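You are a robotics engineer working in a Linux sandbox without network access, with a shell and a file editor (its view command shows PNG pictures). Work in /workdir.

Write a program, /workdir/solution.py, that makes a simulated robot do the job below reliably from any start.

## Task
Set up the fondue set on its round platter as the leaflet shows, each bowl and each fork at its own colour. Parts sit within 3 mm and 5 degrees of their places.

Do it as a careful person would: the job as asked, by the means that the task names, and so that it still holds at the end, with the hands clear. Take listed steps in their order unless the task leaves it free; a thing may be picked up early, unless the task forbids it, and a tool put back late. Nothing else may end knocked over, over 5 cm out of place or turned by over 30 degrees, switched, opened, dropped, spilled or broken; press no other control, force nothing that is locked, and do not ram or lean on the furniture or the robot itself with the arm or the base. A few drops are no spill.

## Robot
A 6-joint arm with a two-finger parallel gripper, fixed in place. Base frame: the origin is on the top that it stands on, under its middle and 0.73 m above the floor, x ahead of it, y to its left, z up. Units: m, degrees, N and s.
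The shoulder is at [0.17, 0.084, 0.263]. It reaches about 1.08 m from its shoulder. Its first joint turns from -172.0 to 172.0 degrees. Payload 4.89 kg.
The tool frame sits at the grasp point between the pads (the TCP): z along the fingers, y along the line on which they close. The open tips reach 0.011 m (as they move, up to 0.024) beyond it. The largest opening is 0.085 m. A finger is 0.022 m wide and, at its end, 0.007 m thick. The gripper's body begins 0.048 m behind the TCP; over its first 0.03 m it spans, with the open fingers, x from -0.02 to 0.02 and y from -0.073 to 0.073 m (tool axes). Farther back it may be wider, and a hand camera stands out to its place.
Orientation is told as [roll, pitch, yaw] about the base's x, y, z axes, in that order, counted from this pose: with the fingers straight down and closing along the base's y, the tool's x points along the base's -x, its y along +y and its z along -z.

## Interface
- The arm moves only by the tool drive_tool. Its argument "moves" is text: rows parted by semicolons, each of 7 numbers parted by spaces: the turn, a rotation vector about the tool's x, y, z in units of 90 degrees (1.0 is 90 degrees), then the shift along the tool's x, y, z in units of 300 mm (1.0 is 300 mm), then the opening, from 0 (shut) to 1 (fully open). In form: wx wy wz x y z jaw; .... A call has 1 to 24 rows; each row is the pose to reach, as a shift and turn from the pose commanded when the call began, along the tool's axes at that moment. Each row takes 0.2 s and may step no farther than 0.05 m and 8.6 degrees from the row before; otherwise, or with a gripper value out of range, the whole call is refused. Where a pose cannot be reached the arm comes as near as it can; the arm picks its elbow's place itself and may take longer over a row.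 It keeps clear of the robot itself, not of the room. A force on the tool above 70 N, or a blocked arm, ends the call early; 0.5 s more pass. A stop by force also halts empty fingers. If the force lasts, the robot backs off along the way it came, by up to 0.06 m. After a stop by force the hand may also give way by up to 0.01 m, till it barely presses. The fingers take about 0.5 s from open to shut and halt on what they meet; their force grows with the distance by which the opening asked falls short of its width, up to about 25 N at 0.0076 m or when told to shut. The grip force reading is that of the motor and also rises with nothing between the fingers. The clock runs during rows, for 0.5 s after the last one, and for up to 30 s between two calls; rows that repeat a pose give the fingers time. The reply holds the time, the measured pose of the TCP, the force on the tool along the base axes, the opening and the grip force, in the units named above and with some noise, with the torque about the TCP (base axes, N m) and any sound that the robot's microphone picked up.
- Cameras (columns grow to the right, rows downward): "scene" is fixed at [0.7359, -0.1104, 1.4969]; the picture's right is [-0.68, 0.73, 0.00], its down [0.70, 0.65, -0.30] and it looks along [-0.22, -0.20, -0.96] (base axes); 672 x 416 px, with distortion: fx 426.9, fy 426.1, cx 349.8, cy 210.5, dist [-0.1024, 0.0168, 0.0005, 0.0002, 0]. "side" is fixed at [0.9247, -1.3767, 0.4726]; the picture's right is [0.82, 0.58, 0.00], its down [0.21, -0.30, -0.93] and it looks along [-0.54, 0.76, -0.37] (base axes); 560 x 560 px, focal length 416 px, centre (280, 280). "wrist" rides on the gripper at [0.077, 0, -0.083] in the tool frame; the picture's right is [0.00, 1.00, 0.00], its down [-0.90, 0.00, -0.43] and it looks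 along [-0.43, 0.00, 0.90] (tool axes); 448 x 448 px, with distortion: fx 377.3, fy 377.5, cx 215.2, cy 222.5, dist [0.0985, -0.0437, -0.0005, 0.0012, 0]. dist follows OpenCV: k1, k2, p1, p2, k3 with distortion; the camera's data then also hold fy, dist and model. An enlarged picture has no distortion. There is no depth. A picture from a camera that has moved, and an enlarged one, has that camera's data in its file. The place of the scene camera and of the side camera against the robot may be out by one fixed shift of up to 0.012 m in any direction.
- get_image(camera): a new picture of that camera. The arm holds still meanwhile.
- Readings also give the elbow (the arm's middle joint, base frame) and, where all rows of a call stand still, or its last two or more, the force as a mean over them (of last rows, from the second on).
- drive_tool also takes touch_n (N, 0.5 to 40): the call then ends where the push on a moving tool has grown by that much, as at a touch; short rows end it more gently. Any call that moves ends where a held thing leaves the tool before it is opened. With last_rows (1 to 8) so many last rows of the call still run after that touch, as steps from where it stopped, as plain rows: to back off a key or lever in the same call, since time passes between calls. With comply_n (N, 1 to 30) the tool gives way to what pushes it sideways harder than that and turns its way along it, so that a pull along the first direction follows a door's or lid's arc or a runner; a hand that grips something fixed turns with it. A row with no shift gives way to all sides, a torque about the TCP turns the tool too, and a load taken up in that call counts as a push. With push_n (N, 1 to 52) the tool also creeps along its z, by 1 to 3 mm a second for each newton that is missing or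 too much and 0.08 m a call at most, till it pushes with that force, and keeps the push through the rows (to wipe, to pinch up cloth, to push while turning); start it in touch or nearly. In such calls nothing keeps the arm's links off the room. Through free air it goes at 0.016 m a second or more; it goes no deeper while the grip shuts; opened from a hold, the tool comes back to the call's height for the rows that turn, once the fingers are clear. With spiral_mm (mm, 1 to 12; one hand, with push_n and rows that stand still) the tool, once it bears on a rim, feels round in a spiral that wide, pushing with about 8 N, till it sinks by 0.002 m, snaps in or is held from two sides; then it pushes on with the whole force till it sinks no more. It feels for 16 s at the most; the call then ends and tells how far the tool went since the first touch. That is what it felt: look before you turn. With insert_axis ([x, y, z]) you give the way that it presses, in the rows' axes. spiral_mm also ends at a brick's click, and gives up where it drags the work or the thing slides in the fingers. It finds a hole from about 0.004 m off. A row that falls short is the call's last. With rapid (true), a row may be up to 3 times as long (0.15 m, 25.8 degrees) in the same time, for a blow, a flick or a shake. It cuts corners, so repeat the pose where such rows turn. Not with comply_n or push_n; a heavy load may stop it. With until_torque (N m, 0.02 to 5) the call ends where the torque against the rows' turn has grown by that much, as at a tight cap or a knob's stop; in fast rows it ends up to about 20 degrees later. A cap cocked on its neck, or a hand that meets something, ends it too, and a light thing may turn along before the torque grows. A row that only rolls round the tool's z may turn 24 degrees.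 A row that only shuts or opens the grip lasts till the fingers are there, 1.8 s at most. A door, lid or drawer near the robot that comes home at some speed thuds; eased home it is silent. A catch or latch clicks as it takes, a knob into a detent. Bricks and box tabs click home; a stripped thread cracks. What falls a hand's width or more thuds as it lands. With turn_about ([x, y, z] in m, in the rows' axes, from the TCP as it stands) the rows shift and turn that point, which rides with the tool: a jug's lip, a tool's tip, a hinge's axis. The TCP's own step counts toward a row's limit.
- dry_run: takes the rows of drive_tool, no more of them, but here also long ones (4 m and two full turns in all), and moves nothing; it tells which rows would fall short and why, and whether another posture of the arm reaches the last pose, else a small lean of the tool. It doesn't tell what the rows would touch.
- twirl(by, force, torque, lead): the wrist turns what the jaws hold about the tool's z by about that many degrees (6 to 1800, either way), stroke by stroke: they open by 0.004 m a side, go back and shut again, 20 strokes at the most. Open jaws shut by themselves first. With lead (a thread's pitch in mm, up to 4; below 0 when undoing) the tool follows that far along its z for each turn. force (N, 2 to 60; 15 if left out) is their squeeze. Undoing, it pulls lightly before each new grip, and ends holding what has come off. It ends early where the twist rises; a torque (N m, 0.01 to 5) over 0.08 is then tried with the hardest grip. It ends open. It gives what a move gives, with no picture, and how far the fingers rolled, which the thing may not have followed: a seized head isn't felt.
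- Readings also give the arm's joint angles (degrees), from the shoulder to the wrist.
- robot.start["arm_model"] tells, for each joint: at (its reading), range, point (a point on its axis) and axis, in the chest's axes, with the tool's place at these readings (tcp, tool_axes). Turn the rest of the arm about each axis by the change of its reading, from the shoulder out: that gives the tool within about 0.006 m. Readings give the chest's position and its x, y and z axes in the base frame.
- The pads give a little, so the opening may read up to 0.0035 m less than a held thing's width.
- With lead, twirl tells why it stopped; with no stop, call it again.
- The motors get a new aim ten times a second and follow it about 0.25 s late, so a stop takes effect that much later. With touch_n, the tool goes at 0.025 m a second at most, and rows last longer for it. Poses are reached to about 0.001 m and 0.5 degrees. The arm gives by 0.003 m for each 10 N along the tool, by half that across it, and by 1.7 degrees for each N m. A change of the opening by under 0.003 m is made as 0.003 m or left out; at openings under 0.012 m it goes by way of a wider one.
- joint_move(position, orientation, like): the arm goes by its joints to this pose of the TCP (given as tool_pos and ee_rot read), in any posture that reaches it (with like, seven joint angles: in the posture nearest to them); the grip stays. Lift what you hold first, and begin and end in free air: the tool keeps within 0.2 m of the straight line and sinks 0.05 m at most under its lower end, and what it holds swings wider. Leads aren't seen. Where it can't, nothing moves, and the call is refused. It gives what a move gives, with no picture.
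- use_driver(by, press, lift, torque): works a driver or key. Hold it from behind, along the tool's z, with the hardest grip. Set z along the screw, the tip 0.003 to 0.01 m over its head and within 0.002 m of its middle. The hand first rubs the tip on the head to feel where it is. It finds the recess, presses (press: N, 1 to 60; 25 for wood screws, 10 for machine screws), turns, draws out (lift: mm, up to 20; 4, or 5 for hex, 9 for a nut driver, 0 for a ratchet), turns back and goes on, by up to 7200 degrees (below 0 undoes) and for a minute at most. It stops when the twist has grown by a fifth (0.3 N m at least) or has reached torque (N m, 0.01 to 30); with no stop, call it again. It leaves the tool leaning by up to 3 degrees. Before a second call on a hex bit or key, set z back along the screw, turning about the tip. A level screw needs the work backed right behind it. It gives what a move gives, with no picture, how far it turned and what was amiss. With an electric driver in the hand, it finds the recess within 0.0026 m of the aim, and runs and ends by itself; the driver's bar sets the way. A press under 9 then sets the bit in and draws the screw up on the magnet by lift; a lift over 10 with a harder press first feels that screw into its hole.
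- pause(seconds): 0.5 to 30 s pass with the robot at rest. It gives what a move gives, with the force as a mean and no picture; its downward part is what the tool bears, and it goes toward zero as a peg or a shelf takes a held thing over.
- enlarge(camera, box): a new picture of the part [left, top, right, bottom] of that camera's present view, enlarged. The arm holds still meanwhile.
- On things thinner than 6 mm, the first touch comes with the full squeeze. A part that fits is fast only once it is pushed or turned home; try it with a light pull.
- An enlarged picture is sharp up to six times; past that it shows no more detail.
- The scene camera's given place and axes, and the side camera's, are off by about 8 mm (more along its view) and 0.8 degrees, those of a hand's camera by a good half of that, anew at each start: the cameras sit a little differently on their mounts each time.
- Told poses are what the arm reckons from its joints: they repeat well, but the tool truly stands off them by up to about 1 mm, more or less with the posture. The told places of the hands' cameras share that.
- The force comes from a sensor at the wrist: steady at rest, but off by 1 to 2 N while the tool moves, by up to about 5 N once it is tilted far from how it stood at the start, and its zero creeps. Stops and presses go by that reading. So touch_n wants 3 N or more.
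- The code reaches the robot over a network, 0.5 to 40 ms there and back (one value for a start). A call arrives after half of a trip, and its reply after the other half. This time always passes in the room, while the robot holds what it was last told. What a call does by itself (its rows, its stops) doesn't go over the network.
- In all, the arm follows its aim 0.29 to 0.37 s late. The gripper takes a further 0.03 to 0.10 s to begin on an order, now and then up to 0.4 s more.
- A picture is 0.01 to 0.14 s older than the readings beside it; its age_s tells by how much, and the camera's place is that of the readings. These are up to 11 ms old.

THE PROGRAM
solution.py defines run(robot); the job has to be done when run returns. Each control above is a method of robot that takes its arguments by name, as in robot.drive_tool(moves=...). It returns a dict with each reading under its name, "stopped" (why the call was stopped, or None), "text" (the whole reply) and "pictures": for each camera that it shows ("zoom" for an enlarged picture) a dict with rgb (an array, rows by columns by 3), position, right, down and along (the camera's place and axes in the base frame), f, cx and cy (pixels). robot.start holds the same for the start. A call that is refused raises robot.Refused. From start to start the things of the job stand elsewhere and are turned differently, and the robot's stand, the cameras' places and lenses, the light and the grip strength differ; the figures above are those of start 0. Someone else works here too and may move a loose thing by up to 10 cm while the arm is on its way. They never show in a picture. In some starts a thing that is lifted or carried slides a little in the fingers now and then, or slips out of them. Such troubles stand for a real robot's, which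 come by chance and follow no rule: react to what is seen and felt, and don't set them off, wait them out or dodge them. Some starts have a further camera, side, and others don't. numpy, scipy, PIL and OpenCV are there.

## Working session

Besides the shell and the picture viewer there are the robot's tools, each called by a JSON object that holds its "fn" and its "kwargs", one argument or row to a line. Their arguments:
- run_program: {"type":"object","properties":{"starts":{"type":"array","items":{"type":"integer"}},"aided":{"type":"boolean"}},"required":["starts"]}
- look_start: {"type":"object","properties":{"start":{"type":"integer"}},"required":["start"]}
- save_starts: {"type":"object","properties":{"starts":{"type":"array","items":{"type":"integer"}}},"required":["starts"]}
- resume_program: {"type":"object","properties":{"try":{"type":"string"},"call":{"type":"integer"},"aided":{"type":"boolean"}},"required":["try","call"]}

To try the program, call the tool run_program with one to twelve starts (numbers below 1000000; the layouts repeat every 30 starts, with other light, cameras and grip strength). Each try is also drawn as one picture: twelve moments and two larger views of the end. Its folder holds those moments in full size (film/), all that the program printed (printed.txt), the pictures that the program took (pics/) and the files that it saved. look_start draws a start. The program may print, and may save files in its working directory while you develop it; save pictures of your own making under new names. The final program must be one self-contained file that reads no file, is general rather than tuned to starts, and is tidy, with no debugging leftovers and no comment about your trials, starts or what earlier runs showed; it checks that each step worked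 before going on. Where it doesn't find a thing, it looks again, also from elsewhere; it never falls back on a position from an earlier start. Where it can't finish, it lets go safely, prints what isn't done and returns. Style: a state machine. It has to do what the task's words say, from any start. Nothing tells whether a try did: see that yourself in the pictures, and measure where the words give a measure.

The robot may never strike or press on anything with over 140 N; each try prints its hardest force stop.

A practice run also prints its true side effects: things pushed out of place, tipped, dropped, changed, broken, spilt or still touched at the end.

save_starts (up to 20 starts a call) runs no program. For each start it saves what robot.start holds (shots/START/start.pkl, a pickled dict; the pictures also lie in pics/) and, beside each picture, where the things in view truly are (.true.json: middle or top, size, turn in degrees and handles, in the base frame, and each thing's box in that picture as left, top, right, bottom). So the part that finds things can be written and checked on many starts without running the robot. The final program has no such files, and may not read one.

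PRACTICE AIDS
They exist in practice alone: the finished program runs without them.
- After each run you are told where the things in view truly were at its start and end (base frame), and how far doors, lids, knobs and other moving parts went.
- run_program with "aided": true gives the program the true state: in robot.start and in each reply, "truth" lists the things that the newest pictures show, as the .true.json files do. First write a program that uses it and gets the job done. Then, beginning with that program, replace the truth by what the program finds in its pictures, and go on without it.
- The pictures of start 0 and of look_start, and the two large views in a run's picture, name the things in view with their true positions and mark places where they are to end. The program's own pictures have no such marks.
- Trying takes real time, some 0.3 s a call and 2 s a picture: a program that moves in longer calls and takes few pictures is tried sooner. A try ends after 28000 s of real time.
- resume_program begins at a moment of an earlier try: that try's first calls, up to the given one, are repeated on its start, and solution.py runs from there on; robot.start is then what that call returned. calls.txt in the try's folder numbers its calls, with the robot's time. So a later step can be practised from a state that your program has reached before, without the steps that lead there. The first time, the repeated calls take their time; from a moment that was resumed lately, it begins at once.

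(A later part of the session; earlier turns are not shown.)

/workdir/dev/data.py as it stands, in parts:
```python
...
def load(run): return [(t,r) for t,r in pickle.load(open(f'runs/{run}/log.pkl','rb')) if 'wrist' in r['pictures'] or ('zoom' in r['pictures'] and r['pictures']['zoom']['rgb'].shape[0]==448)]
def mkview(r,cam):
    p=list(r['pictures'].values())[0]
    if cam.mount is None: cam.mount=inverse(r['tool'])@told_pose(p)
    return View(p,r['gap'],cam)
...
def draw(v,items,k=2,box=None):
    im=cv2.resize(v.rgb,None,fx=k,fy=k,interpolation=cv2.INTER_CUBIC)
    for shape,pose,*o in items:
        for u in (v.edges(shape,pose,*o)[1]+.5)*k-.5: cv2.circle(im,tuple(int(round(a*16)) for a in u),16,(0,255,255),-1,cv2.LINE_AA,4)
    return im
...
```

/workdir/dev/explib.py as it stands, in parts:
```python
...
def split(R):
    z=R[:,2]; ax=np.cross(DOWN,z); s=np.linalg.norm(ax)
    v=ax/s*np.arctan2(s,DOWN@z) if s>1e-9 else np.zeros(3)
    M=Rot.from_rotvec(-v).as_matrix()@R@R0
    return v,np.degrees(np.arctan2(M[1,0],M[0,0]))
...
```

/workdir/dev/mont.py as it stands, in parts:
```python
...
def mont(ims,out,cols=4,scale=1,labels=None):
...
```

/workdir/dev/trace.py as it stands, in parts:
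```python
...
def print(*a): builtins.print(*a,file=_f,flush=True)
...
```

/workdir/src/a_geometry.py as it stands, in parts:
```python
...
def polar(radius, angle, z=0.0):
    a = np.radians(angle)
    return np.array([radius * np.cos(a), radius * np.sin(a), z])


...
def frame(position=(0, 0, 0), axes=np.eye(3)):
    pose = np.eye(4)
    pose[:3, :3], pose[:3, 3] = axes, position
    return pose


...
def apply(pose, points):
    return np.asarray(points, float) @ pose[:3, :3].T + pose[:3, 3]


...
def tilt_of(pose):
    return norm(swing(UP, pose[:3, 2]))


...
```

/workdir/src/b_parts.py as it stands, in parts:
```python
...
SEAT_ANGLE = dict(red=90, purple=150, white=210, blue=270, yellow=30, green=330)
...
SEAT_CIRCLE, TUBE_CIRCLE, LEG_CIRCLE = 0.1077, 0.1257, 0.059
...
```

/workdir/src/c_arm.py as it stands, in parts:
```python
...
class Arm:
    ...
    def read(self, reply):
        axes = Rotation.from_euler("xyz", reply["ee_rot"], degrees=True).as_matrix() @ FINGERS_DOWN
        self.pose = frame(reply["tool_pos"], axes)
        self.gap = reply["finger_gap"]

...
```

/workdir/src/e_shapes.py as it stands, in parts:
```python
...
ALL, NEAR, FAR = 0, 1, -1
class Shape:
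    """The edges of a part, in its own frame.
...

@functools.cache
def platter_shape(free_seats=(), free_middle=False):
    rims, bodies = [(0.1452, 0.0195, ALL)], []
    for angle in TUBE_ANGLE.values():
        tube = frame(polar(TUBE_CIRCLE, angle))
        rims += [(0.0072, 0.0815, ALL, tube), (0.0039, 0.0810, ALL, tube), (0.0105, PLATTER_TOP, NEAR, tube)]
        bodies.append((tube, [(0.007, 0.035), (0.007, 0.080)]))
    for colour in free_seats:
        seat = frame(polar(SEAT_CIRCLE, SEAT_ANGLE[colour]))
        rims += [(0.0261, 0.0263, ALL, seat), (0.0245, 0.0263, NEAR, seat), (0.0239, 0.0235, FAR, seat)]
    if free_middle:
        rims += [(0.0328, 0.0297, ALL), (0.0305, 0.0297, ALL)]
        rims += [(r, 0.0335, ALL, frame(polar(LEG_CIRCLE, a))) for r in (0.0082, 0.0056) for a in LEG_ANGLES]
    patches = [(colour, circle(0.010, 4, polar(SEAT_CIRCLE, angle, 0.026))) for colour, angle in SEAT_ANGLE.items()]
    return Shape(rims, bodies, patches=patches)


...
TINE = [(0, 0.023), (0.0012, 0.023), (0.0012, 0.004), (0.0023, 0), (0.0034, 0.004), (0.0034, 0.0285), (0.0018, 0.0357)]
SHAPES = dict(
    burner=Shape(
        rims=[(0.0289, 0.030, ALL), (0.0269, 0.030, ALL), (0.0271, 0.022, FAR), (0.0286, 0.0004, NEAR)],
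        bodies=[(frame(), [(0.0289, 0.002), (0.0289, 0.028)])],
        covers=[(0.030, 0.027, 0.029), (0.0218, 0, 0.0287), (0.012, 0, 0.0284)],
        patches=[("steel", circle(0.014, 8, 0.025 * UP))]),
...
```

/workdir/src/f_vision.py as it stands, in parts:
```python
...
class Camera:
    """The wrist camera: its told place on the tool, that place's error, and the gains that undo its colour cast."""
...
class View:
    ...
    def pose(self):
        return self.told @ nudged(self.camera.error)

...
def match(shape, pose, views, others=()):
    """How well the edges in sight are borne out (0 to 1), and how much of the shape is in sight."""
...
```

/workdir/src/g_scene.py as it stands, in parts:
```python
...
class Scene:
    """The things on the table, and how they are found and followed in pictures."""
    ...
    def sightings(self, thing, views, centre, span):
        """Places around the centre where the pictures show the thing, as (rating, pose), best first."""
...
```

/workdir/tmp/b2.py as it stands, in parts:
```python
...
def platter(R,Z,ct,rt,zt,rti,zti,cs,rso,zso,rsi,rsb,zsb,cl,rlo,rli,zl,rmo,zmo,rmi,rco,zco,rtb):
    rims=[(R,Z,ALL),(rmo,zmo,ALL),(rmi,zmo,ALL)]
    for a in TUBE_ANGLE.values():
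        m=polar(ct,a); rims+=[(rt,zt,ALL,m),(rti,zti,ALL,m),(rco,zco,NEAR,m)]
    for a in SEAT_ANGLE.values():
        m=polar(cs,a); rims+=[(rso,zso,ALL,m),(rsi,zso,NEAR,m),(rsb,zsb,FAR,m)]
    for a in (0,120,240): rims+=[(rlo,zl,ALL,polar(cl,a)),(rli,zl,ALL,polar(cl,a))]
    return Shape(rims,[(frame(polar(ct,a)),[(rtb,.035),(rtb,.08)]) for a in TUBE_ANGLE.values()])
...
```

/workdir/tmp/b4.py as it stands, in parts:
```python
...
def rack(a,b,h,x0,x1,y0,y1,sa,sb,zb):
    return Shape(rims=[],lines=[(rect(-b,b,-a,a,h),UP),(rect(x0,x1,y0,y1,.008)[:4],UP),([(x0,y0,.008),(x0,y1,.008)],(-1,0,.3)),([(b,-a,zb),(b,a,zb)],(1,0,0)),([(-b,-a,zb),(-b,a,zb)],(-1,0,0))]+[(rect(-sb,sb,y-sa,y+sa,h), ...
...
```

```bash
cd /workdir; df -h . | tail -1; cat >> dev/data.py <<'E'
def scene_at(run,call,state=None):
    c=[s for s in pickle.load(open(f'runs/{run}/states.pkl','rb')) if s[0]<=call and state in(None,s[1])][-1]; d=pickle.loads(c[2])
    S=Scene(); S.leaflet=d['leaflet']; cam=Camera(None); cam.__dict__.update(d['camera'])
    for t,q in zip(S.things,d['things']): t.__dict__.update(q)
    return S,cam,{t.name:t for t in S.things},d
_L={}
def pics(run,a,b=None):
    if run not in _L: _L.clear(); _L[run]=pickle.load(open(f'runs/{run}/log.pkl','rb'))
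    return [(t,r) for t,r in _L[run] if a<=int(t.split('_')[0])<=(b or a)]
def views(run,cam,a,b=None): return [mkview(r,cam) for t,r in pics(run,a,b)]
E
cat > tmp/q1.py <<'E'
exec(open('dev/data.py').read())
run='020_start62'; S,cam,N,d=scene_at(run,20); V=views(run,cam,1,7); print([t for t,_ in pics(run,1,24)])
g=N['green bowl']; g.pose=None
t0=time.process_time(); print([(round(a,2),p[:3,3],round(tilt_of(p))) for a,p in S.sightings(g,V[1:],apply(S.rack.pose,(.13,0,0)),.25)],time.process_time()-t0)
mont([draw(v,[]) for v in V+views(run,cam,21,24)],'tmp/a.png',3)
E
python3 tmp/q1.py; cat dev/mont.py
```

```text
/dev/vda        252G  2.7G   79G   4% /
['3_FIND_RACK', '5_FIND_RACK', '7_FIND_RACK', '9_FIND_PLATTER', '11_CALIBRATE', '13_CALIBRATE', '15_CALIBRATE', '17_CALIBRATE', '20_CALIBRATE', '22_SURVEY', '24_SURVEY']
[(np.float64(0.8), array([ 0.31, -0.39,  0.03]), 27), (np.float64(0.79), array([ 0.27, -0.01,  0.01]), 0)] 0.5849205040000001
import cv2,numpy as np,pickle,sys
def mont(ims,out,cols=4,scale=1,labels=None):
    h=max(i.shape[0] for i in ims); w=max(i.shape[1] for i in ims)
    rows=-(-len(ims)//cols); M=np.zeros((rows*h,cols*w,3),np.uint8)
    for k,i in enumerate(ims):
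        i=np.ascontiguousarray(i).copy()
        if i.ndim==2: i=np.dstack([i]*3)
        if labels: cv2.putText(i,str(labels[k]),(4,16),0,.55,(0,255,255),1,cv2.LINE_AA)
        M[k//cols*h:k//cols*h+i.shape[0],k%cols*w:k%cols*w+i.shape[1]]=i
    if scale!=1: M=cv2.resize(M,None,fx=scale,fy=scale,interpolation=cv2.INTER_AREA if scale<1 else cv2.INTER_CUBIC)
    cv2.imwrite(out,M[...,::-1])
def pics(run):
    L=pickle.load(open(f'runs/{run}/log.pkl','rb'))
    return {t:list(r['pictures'].values())[0] for t,r in L if r.get('pictures') and t!='start'}
if __name__=='__main__':
    P=pics(sys.argv[1]); tags=sys.argv[4:] or list(P)
    mont([P[t]['rgb'] for t in tags],sys.argv[2],int(sys.argv[3]),labels=tags)
```

View /workdir/tmp/a.png

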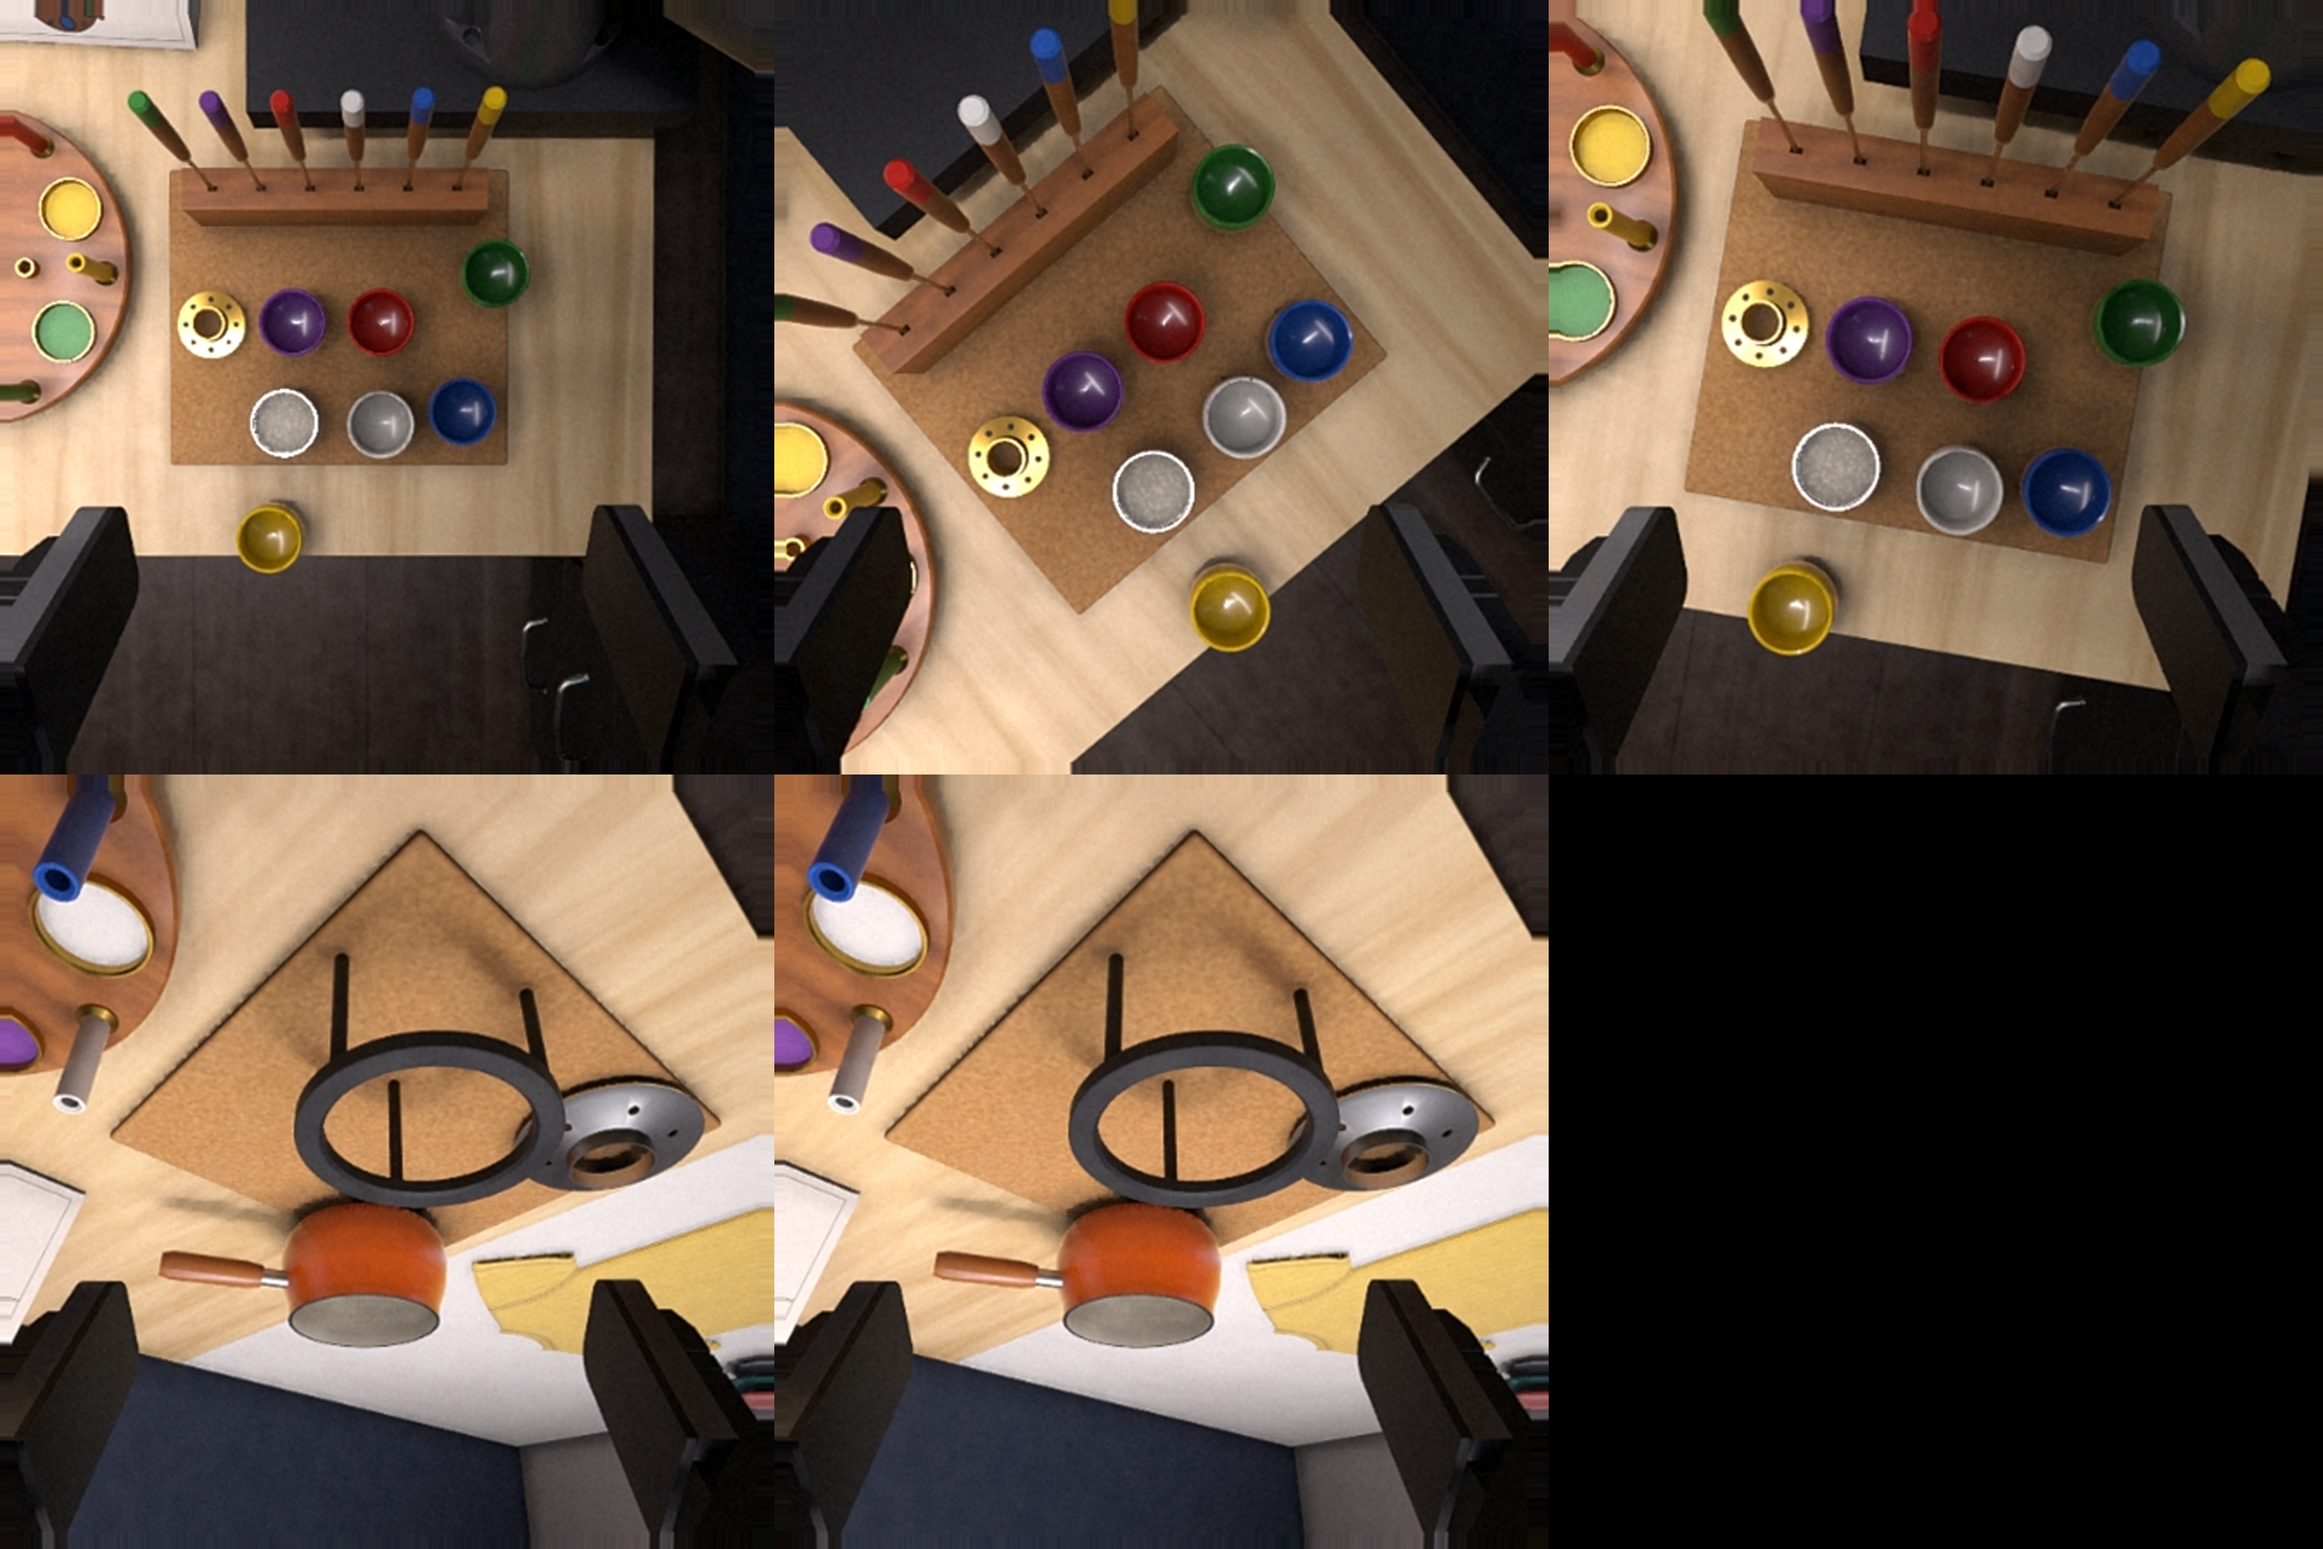

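```bash
cd /workdir; cat > dev/sub.py <<'E'
def sub(f,a,b):
    f=f if '/' in f else __import__('glob').glob(f'src/{f}_*.py')[0]
    s=open(f).read(); assert s.count(a)==1,(f,a,s.count(a)); open(f,'w').write(s.replace(a,b))
def between(f,a,b,new):
    f=__import__('glob').glob(f'src/{f}_*.py')[0]
    s=open(f).read(); i=s.index(a); j=s.index(b,i); open(f,'w').write(s[:i]+new+s[j:])
E
python3 - <<'E'
exec(open('dev/sub.py').read())
sub('e','''@functools.cache
def platter_shape''','''SEAT_RIMS = [(0.0261, 0.0263, ALL), (0.0245, 0.0263, NEAR), (0.0239, 0.0235, FAR)]


@functools.cache
def platter_shape''')
sub('e','''        seat = frame(polar(SEAT_CIRCLE, SEAT_ANGLE[colour]))
        rims += [(0.0261, 0.0263, ALL, seat), (0.0245, 0.0263, NEAR, seat), (0.0239, 0.0235, FAR, seat)]
''','''        rims += [(*rim, frame(polar(SEAT_CIRCLE, SEAT_ANGLE[colour]))) for rim in SEAT_RIMS]
''')
sub('e',"SHAPES = dict(\n","SHAPES = dict(\n    seat=Shape(SEAT_RIMS),\n")
E
cat > tmp/q1.py <<'E'
exec(open('dev/data.py').read())
for run in('020_start62','020_start60'):
  for t,r in pics(run,1,380):
    n=int(t.split('_')[0])
    if not (t.endswith(('CHECK','SURVEY','CALIBRATE')) or n<8) or n>300: continue
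    S,cam,N,d=scene_at(run,max(n,20)); v=mkview(r,cam); o=[]
    for c,a in SEAT_ANGLE.items():
        m,sh=match(SHAPES['seat'],S.platter.pose@frame(polar(SEAT_CIRCLE,a)),[v])
        if sh>.3: o.append(f"{'B' if N[c+' bowl'].placed else 'e'}{m:.2f}")
    print(t,*o)
E
python3 tmp/q1.py
```

```text
3_FIND_RACK e0.85 e0.86
5_FIND_RACK e0.84
7_FIND_RACK e0.87 e0.83
11_CALIBRATE e0.83 e0.88 e0.90 e0.80 e0.89 e0.89
13_CALIBRATE e0.75 e0.85 e0.87 e0.91 e0.59 e0.86
15_CALIBRATE e0.83 e0.90 e0.88 e0.91 e0.84 e0.92
17_CALIBRATE e0.84 e0.91 e0.85 e0.91 e0.82 e0.90
20_CALIBRATE e0.83 e0.88 e0.88 e0.89 e0.88 e0.82
22_SURVEY e0.74 e0.71
24_SURVEY e0.75 e0.71
44_yellow bowl_CHECK e0.80 e0.74
57_SURVEY
59_SURVEY e0.85
79_burner_CHECK e0.84 e0.87 e0.79 e0.92
99_top_CHECK e0.86 e0.84 e0.92 e0.83 e0.93
119_white bowl_CHECK e0.88 B0.37 e0.86
139_blue bowl_CHECK B0.35 e0.88
159_yellow bowl_CHECK e0.84 e0.80 B0.40 e0.89
180_purple bowl_CHECK e0.80 B0.21
200_red bowl_CHECK B0.33 B0.42
209_green bowl_SURVEY B0.54 B0.53 B0.53 B0.62 B0.72 e0.87
211_green bowl_SURVEY B0.60 B0.51 B0.48 B0.53 B0.75 e0.88
220_green bowl_SURVEY B0.52 B0.55 B0.52 B0.62 B0.73 e0.90
222_green bowl_SURVEY B0.62 B0.52 B0.55 B0.56 B0.76 e0.87
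231_green bowl_SURVEY B0.52 B0.53 B0.55 B0.62 B0.74 e0.88
233_green bowl_SURVEY B0.62 B0.51 B0.49 B0.54 B0.76 e0.87
242_green bowl_SURVEY B0.53 B0.51 B0.50 B0.61 B0.73 e0.89
244_green bowl_SURVEY B0.63 B0.50 B0.52 B0.52 B0.76 e0.86
253_green bowl_SURVEY B0.53 B0.51 B0.54 B0.63 B0.72 e0.87
255_green bowl_SURVEY B0.61 B0.51 B0.50 B0.53 B0.76 e0.88
264_green bowl_SURVEY B0.52 B0.51 B0.55 B0.61 B0.74 e0.88
266_green bowl_SURVEY B0.60 B0.51 B0.49 B0.52 B0.75 e0.89
275_green bowl_SURVEY B0.53 B0.50 B0.52 B0.61 B0.74 e0.88
277_green bowl_SURVEY B0.60 B0.51 B0.50 B0.57 B0.75 e0.89
3_FIND_RACK e0.84 e0.86
5_FIND_RACK e0.84
7_FIND_RACK e0.87 e0.87
11_CALIBRATE e0.78 e0.89 e0.91 e0.79 e0.88 e0.88
13_CALIBRATE e0.81 e0.87 e0.89 e0.92 e0.85 e0.84
15_CALIBRATE e0.86 e0.92 e0.82 e0.91 e0.86 e0.90
17_CALIBRATE e0.78 e0.90 e0.87 e0.84 e0.83 e0.92
20_CALIBRATE e0.78 e0.86 e0.89 e0.87 e0.87 e0.86
22_SURVEY e0.84 e0.86
25_SURVEY e0.81
45_yellow bowl_CHECK
65_blue bowl_CHECK e0.83
76_SURVEY
78_SURVEY e0.85 e0.85
98_burner_CHECK e0.89 e0.89 e0.90 e0.89 e0.85 e0.88
118_top_CHECK e0.85 e0.85 e0.88 e0.86 e0.85 e0.93
138_white bowl_CHECK e0.88 B0.32
158_yellow bowl_CHECK e0.88 e0.74 B0.37 e0.83
178_blue bowl_CHECK B0.56 B0.33
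198_purple bowl_CHECK e0.82 B0.20
218_red bowl_CHECK B0.35 B0.41
238_green bowl_CHECK B0.38 B0.29
250_SURVEY B0.36
252_SURVEY B0.51
277_stand_CHECK B0.51 B0.32 B0.38 B0.63 B0.51
279_stand_CHECK B0.28 B0.34 B0.26 B0.54 B0.60 B0.57
285_stand_SURVEY B0.54 B0.33 B0.26 B0.66 B0.75 B0.73
287_stand_SURVEY B0.68 B0.50 B0.40 B0.33 B0.79 B0.62
289_stand_SURVEY B0.42 B0.35 B0.58 B0.66 B0.61
291_stand_SURVEY B0.57 B0.33 B0.38 B0.67 B0.53
293_stand_SURVEY B0.65 B0.49 B0.39 B0.29 B0.77 B0.63
295_stand_SURVEY B0.71 B0.60 B0.57 B0.35 B0.66 B0.30
```

```bash
cd /workdir; wc -l src/*.py; ls dev runs | head -80
```

```text
  107 src/a_geometry.py
   96 src/b_parts.py
  238 src/c_arm.py
   68 src/d_grasp.py
  144 src/e_shapes.py
  255 src/f_vision.py
  260 src/g_scene.py
  522 src/h_task.py
 1690 total
dev:
build.py
bundle.py
data.py
exp_fork.py
explib.py
fit.py
m_plat.py
mont.py
phys.py
prof.py
resume.py
spy.py
sub.py
trace.py

runs:
002_start1
004_start5
005_start5
006_start5
007_start1
007_start5
007_start8
007_start9
008_start1
009_start1
010_start1
011_start1
012_start6
013_start16
014_start16
015_start16
016_start31
016_start32
016_start35
016_start38
016_start39
016_start44
017_start44
018_start60
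018_start62
019_start60
019_start62
020_start60
020_start62
```

```bash
cd /workdir; cat src/g_scene.py
```

```text
# ------------------------------------------------------------------ what is known of the table

SURE, LIKELY = 0.52, 0.40
LEAFLET_SLOPE = 60.0


def levelled(kind, pose):
    """The upright pose that has its top where the given one has."""
    return spun(yaw_of(pose), top_of(kind, pose) - HEIGHT[kind] * UP)


def is_glossy(kind, pose, views):
    """Whether the inside shows sharp glints, as a glazed bowl does and the burner's wadding does not."""
    top, glints = top_of(kind, pose), []
    inside = np.vstack([circle(r, int(r / 0.0004) + 1, top - 0.004 * UP) for r in np.arange(0, 0.019, 0.002)])
    for view in views:
        pixels, seen = view.sight(inside)
        if seen.mean() > 0.8:
            grey, scale = view.rgb.astype(np.float32).mean(2), view.scale(top)
            fine, coarse = (cv2.GaussianBlur(grey, (0, 0), size * scale) for size in (0.0007, 0.002))
            detail = view.sample(fine - coarse, pixels[seen])
            glints.append(detail.max() / (np.median(abs(detail)) + 1e-6))
    return bool(glints) and np.mean(glints) > 10


class Scene:
    """The things on the table, and how they are found and followed in pictures."""

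    def __init__(self):
        self.platter, self.rack = Thing("platter"), Thing("rack")
        self.steps = [[Thing("burner")], [Thing("top")], [Thing("bowl", colour) for colour in SEAT_ANGLE],
                      [Thing("stand")], [Thing("pot")], [Thing("ring")],
                      [Thing("fork", colour) for colour in TUBE_ANGLE]]
        self.parts = [part for step in self.steps for part in step]
        self.things = [self.platter, self.rack, *self.parts]
        self.leaflet = np.zeros((0, 4))

    def of_kind(self, *kinds):
        return [part for part in self.parts if part.kind in kinds]

    def known(self, *skip):
        return [thing for thing in self.things if thing.pose is not None and thing not in skip]

    def space(self, *skip):
        return Space(np.vstack([self.leaflet] + [thing.balls() for thing in self.known(*skip)]))

    def others(self, thing):
        return [(other.kind, other.pose) for other in self.known(thing)]

    def goal(self, part):
        return self.platter.pose @ part.place_on_platter()

    def shape(self, thing):
        if thing is not self.platter:
            return SHAPES[thing.kind]
        return platter_shape(tuple(bowl.colour for bowl in self.of_kind("bowl") if not bowl.placed),
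                             not self.parts[0].placed)

    def tray_margin(self, point):
        """How far within the tray's edges the point lies."""
        x, y, _ = apply(inverse(self.rack.pose), point)
        return min(x - TRAY[0], TRAY[1] - x, y - TRAY[2], TRAY[3] - y)

    def is_over_platter(self, point):
        return self.platter.pose is not None and norm((point - self.platter.position)[:2]) < 0.14

    def level_under(self, point):
        """The height of what bears a part there; off the platter and tray, between the table's and a mat's."""
        if self.is_over_platter(point):
            return PLATTER_TOP
        return TRAY_TOP if self.tray_margin(point) > 0 else 0.003

    def borne_by(self, thing):
        if thing is self.platter:
            return [part for part in self.parts if part.placed]
        if thing is self.rack and thing.pose is not None:
            return [part for part in self.known(thing, self.platter) if self.tray_margin(part.position) > 0.008]
        return []

    def put(self, thing, pose):
        """Notes a thing's pose; what it bears goes along with it."""
        for part in self.borne_by(thing):
            part.pose = pose @ inverse(thing.pose) @ part.pose
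        thing.pose, thing.in_doubt, thing.looks = pose, False, 0

    def rate(self, thing, pose, views):
        """How well the pictures bear the pose out (0 to 1), and how much of the thing they show."""
        shape, others = self.shape(thing), self.others(thing)
        clear, share = match(shape, pose, views, others)
        return clear * min(1.0, 0.4 + colour_share(shape, thing.colour, pose, views, others)), share

    def examine(self, thing, guess, views, reach, any_yaw=False):
        """The thing's pose near the guess: upright, unless leaning clearly suits the pictures better."""
        kind, shape, others = thing.kind, self.shape(thing), self.others(thing)

        def fitted(pose, spread, reach):
            return fit(shape, pose, views, spread, reach, others, frame(top_of(kind, pose)))

        def clearness(pose):
            return match(shape, pose, views, others)[0]

        def evidence(pose):
            clear, share = match(shape, pose, views, others)
            return (clear - 0.35) * share

        def with_best_yaw(pose, spread):
            if not any_yaw or not SYMMETRY[kind]:
                return pose
            return fitted(max((pose @ spun(yaw) for yaw in range(0, SYMMETRY[kind], 3)), key=evidence), spread, 0.0025)

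        if kind in ("platter", "rack"):
            flat = spun(yaw_of(guess), guess[:3, 3] * [1, 1, 0])
            return fitted(flat, [reach / 2, reach / 2, 3e-4, 0.02, 0.02, 300 * reach], reach)
        if kind == "fork":
            slot = guess @ frame(0.05 * UP)
            leaning = [slot @ frame(axes=rotation([a, b, 0])) @ frame(-0.05 * UP)
                       for a, b in itertools.product(np.arange(-4, 4.1, 1), repeat=2)]
            pose = max(leaning, key=lambda pose: self.rate(thing, pose, views)[0])
            return fit(shape, pose, views, [0.001, 0.001, 0.001, 2, 2, 0.01], 0.0025, others, slot)
        is_near = max(view.scale(guess[:3, 3]) for view in views) > 1300
        depth = 0.004 if is_near or kind in LARGE else 0.001
        level, lean = [reach, reach, depth, 0.1, 0.1, 3], [0.004, 0.004, depth, 8, 8, 3]
        pose = with_best_yaw(fitted(levelled(kind, guess), level, reach), level)
        if self.tray_margin(pose[:3, 3]) > 0.03 and clearness(pose) > 0.55:
            return pose
        leaning = fitted(fitted(guess if tilt_of(guess) > 2 else pose, lean, 0.005), lean, 0.0025)
        if tilt_of(leaning) > 2:
            leaning = with_best_yaw(leaning, lean)
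        gain = 0.025 if kind in LARGE or (is_near and kind != "burner") else 0.09
        return leaning if tilt_of(leaning) > 2 and clearness(leaning) > clearness(pose) + gain else pose

    def is_possible(self, thing, pose):
        """Whether the thing can be there: not sunk into what bears it, nor where another thing is."""
        middle = middle_of(thing.kind, pose)
        floor = PLATTER_TOP * (thing in self.parts and self.is_over_platter(middle))
        return min(pose[2, 3], top_of(thing.kind, pose)[2]) > floor - 0.007 and all(
            norm(middle - other.middle) > 0.012 for other in self.known(thing) if not other.in_doubt)

    def shows(self, thing, share):
        return share > (0.06 if thing is self.platter else 0.2)

    def is_in_sight(self, thing, views):
        return self.shows(thing, 0.8 * self.rate(thing, thing.pose, views)[1])

    def follow(self, thing, views, reaches=(0.0035, 0.008)):
        """Tells whether the pictures show the thing near where it was, and notes its pose."""
        for reach in reaches:
            pose = self.examine(thing, thing.pose, views, reach)
            rating, share = self.rate(thing, pose, views)
            if rating > LIKELY and self.shows(thing, share) and self.is_possible(thing, pose):
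                self.put(thing, pose)
                return True
        return False

    def sightings(self, thing, views, centre, span):
        """Places around the centre where the pictures show the thing, as (rating, pose), best first."""
        turn = dict(platter=6, rack=4, pot=12, stand=30, ring=20, top=15).get(thing.kind, 360)
        level = 0.0 if thing.kind in ("platter", "rack") else self.level_under(centre)
        guesses = [spun(yaw, (*centre[:2], level)) for yaw in range(0, SYMMETRY[thing.kind] or 360, turn)]
        tried, found = [], []
        for guess in sweep(self.shape(thing), thing.colour, guesses, views, span, 0.004):
            if len(tried) < 7 and all(norm(guess - other) > 0.012 for other in tried) and (
                    sum(norm(guess[:3, 3] - other[:3, 3]) < 0.03 for other in tried) < 3):
                tried.append(guess)
                if thing in self.parts:
                    guess = shifted(guess, (self.level_under(guess[:3, 3]) - level) * UP)
                pose = self.examine(thing, guess, views, 0.008, any_yaw=True)
                rating, share = self.rate(thing, pose, views)
                if share > (0.8 if thing.kind == "pot" else 0.3) and self.is_possible(thing, pose):
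                    found.append((rating, pose))
        return sorted(found, key=lambda entry: -entry[0])

    def search(self, thing, views, centre, span, needed=SURE):
        """Tells whether the pictures show the thing around the centre, and notes its pose."""
        for rating, pose in self.sightings(thing, views, centre, span):
            is_pale = thing.name in ("burner", "white bowl")
            if rating > needed and not (is_pale and is_glossy(thing.kind, pose, views) != (thing.kind == "bowl")):
                self.put(thing, pose)
                return True
        return False

    def search_rack(self, views):
        """Tells by their caps which fork stands in which slot; returns whether all were plain to see."""
        forks, shape = self.of_kind("fork"), SHAPES["fork"]
        table = []
        for slot in SLOTS:
            poses = [self.rack.pose @ spun(90, (0, slot, TRAY_TOP)) @ frame(axes=rotation([lean, 0, 0]))
                     for lean in np.arange(-3, 3.1, 1)]
            pose = max(poses, key=lambda pose: match(shape, pose, views)[0])
            table.append((pose, [colour_share(shape, fork.colour, pose, views) for fork in forks]))
        shares = np.array([row for _, row in table])
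        slots, chosen = linear_sum_assignment(-shares)
        for slot, index in zip(slots, chosen):
            self.put(forks[index], table[slot][0])
        return np.sort(shares[slots, chosen])[1] > 0.6

    def search_leaflet(self, views):
        """Finds the leaflet's foot as the near border of the paper, and fences off the slope behind it."""
        middle, points = self.platter.position, []
        for view in views:
            paper = cv2.morphologyEx((view.colour("paper") == 255).astype(np.uint8), cv2.MORPH_CLOSE, np.ones((5, 5)))
            size = int(0.075 * view.scale(middle))
            paper = cv2.morphologyEx(paper, cv2.MORPH_OPEN, np.ones((size, size)), borderValue=0)
            points += list(view.on_level(np.argwhere(paper[::4, ::4])[:, ::-1] * 4, 0.0) - middle)
        points = np.array([point for point in points if 0.14 < norm(point) < 0.34]).reshape(-1, 3)
        if len(points) < 200:
            return False
        distance, bearing = max((np.percentile(points @ polar(1, bearing), 1), bearing) for bearing in range(360))
        if distance < 0.12:
            return False
        along = points @ polar(1, bearing + 90)
        self.leaflet = np.array([[*(middle + polar(distance + z / np.tan(np.radians(LEAFLET_SLOPE)), bearing, z)
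                                    + polar(aside, bearing + 90)), 0.005] for z in np.arange(0, 0.28, 0.025)
                                 for aside in np.arange(along.min() - 0.02, along.max() + 0.04, 0.025)])
        return True

    def free_spots(self, part, views):
        """Places on the bare table around the platter that are out of the tray's way, the nearest first."""
        space, spots = self.space(part), []
        for distance, bearing in itertools.product((0.2, 0.23, 0.26, 0.3), range(0, 360, 6)):
            spot = self.platter.position + polar(distance, bearing)
            if abs(apply(inverse(self.rack.pose), spot)[1]) < TRAY[3] + EXTENT[part.kind] or (
                    load_distance(SOLIDS[part.kind], space.points - spot) - space.radii).min() < 0.022:
                continue
            around = np.vstack([circle(EXTENT[part.kind], 24, spot), spot])
            bare = [view.sample(view.colour("table"), pixels).mean() / 255
                    for view in views for pixels, seen in [view.sight(around)] if seen.all()]
            if bare and np.median(bare) > 0.9:
                spots.append(spot)
        return [spun(yaw_of(part.pose), spot) for spot in sorted(spots, key=lambda spot: norm(spot - part.position))]

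    def calibrate(self, camera, views):
        """Fits the camera's place on its mount to views of the platter, and its colours to the white seat."""
        self.platter.pose = fit(self.shape(self.platter), self.platter.pose, views, [0.01, 0.01, 1e-4, 0.01, 0.01, 2],
                                0.012, camera=camera)
        seat = apply(self.platter.pose, circle(0.012, 12, polar(SEAT_CIRCLE, SEAT_ANGLE["white"], 0.024)))
        whites = np.vstack([view.sample(view.rgb, pixels)[seen] for view in views for pixels, seen in [view.sight(seat)]])
        whites = whites[whites.max(1) < 250]
        if len(whites):
            camera.balance = np.median(whites.mean(1, keepdims=True) / (whites + 1e-3), 0)
            for view in views:
                view.maps.clear()

    def in_hand(self, part, views):
        """The held part's pose near the one expected, and how well the pictures bear it out."""
        shape, tool, others = SHAPES[part.kind], views[0].tool, self.others(part)
        if part.kind == "fork":
            spread, pose = [0.001, 0.001, 0.003, 0.5, 1, 8], part.pose
            swings = [tool @ frame(axes=rotation([roll, pitch, 0])) @ inverse(tool)
                      for roll in (0, -0.4, 0.4, -0.8, 0.8) for pitch in np.arange(-3, 3.1, 0.25)]
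            pose = max((turn @ pose for turn in swings), key=lambda pose: match(shape, pose, views)[0])
            pose = max((pose @ spun(yaw) for yaw in range(-40, 41, 5)), key=lambda pose: match(shape, pose, views[1:])[0])
            found = [fit(shape, pose, views, spread, 0.0017, (), tool)]
        else:
            found = [fit(shape, part.pose, views, spread, reach, others, tool) for spread, reach in (
                ([0.001, 0.001, 0.001, 0.5, 1, 0.7], 0.0025), ([0.004, 0.002, 0.005, 2, 6, 3], 0.008))]
        ratings = [self.rate(part, pose, views)[0] - 0.03 * k for k, pose in enumerate(found)]
        return found[np.argmax(ratings)], max(ratings)
```

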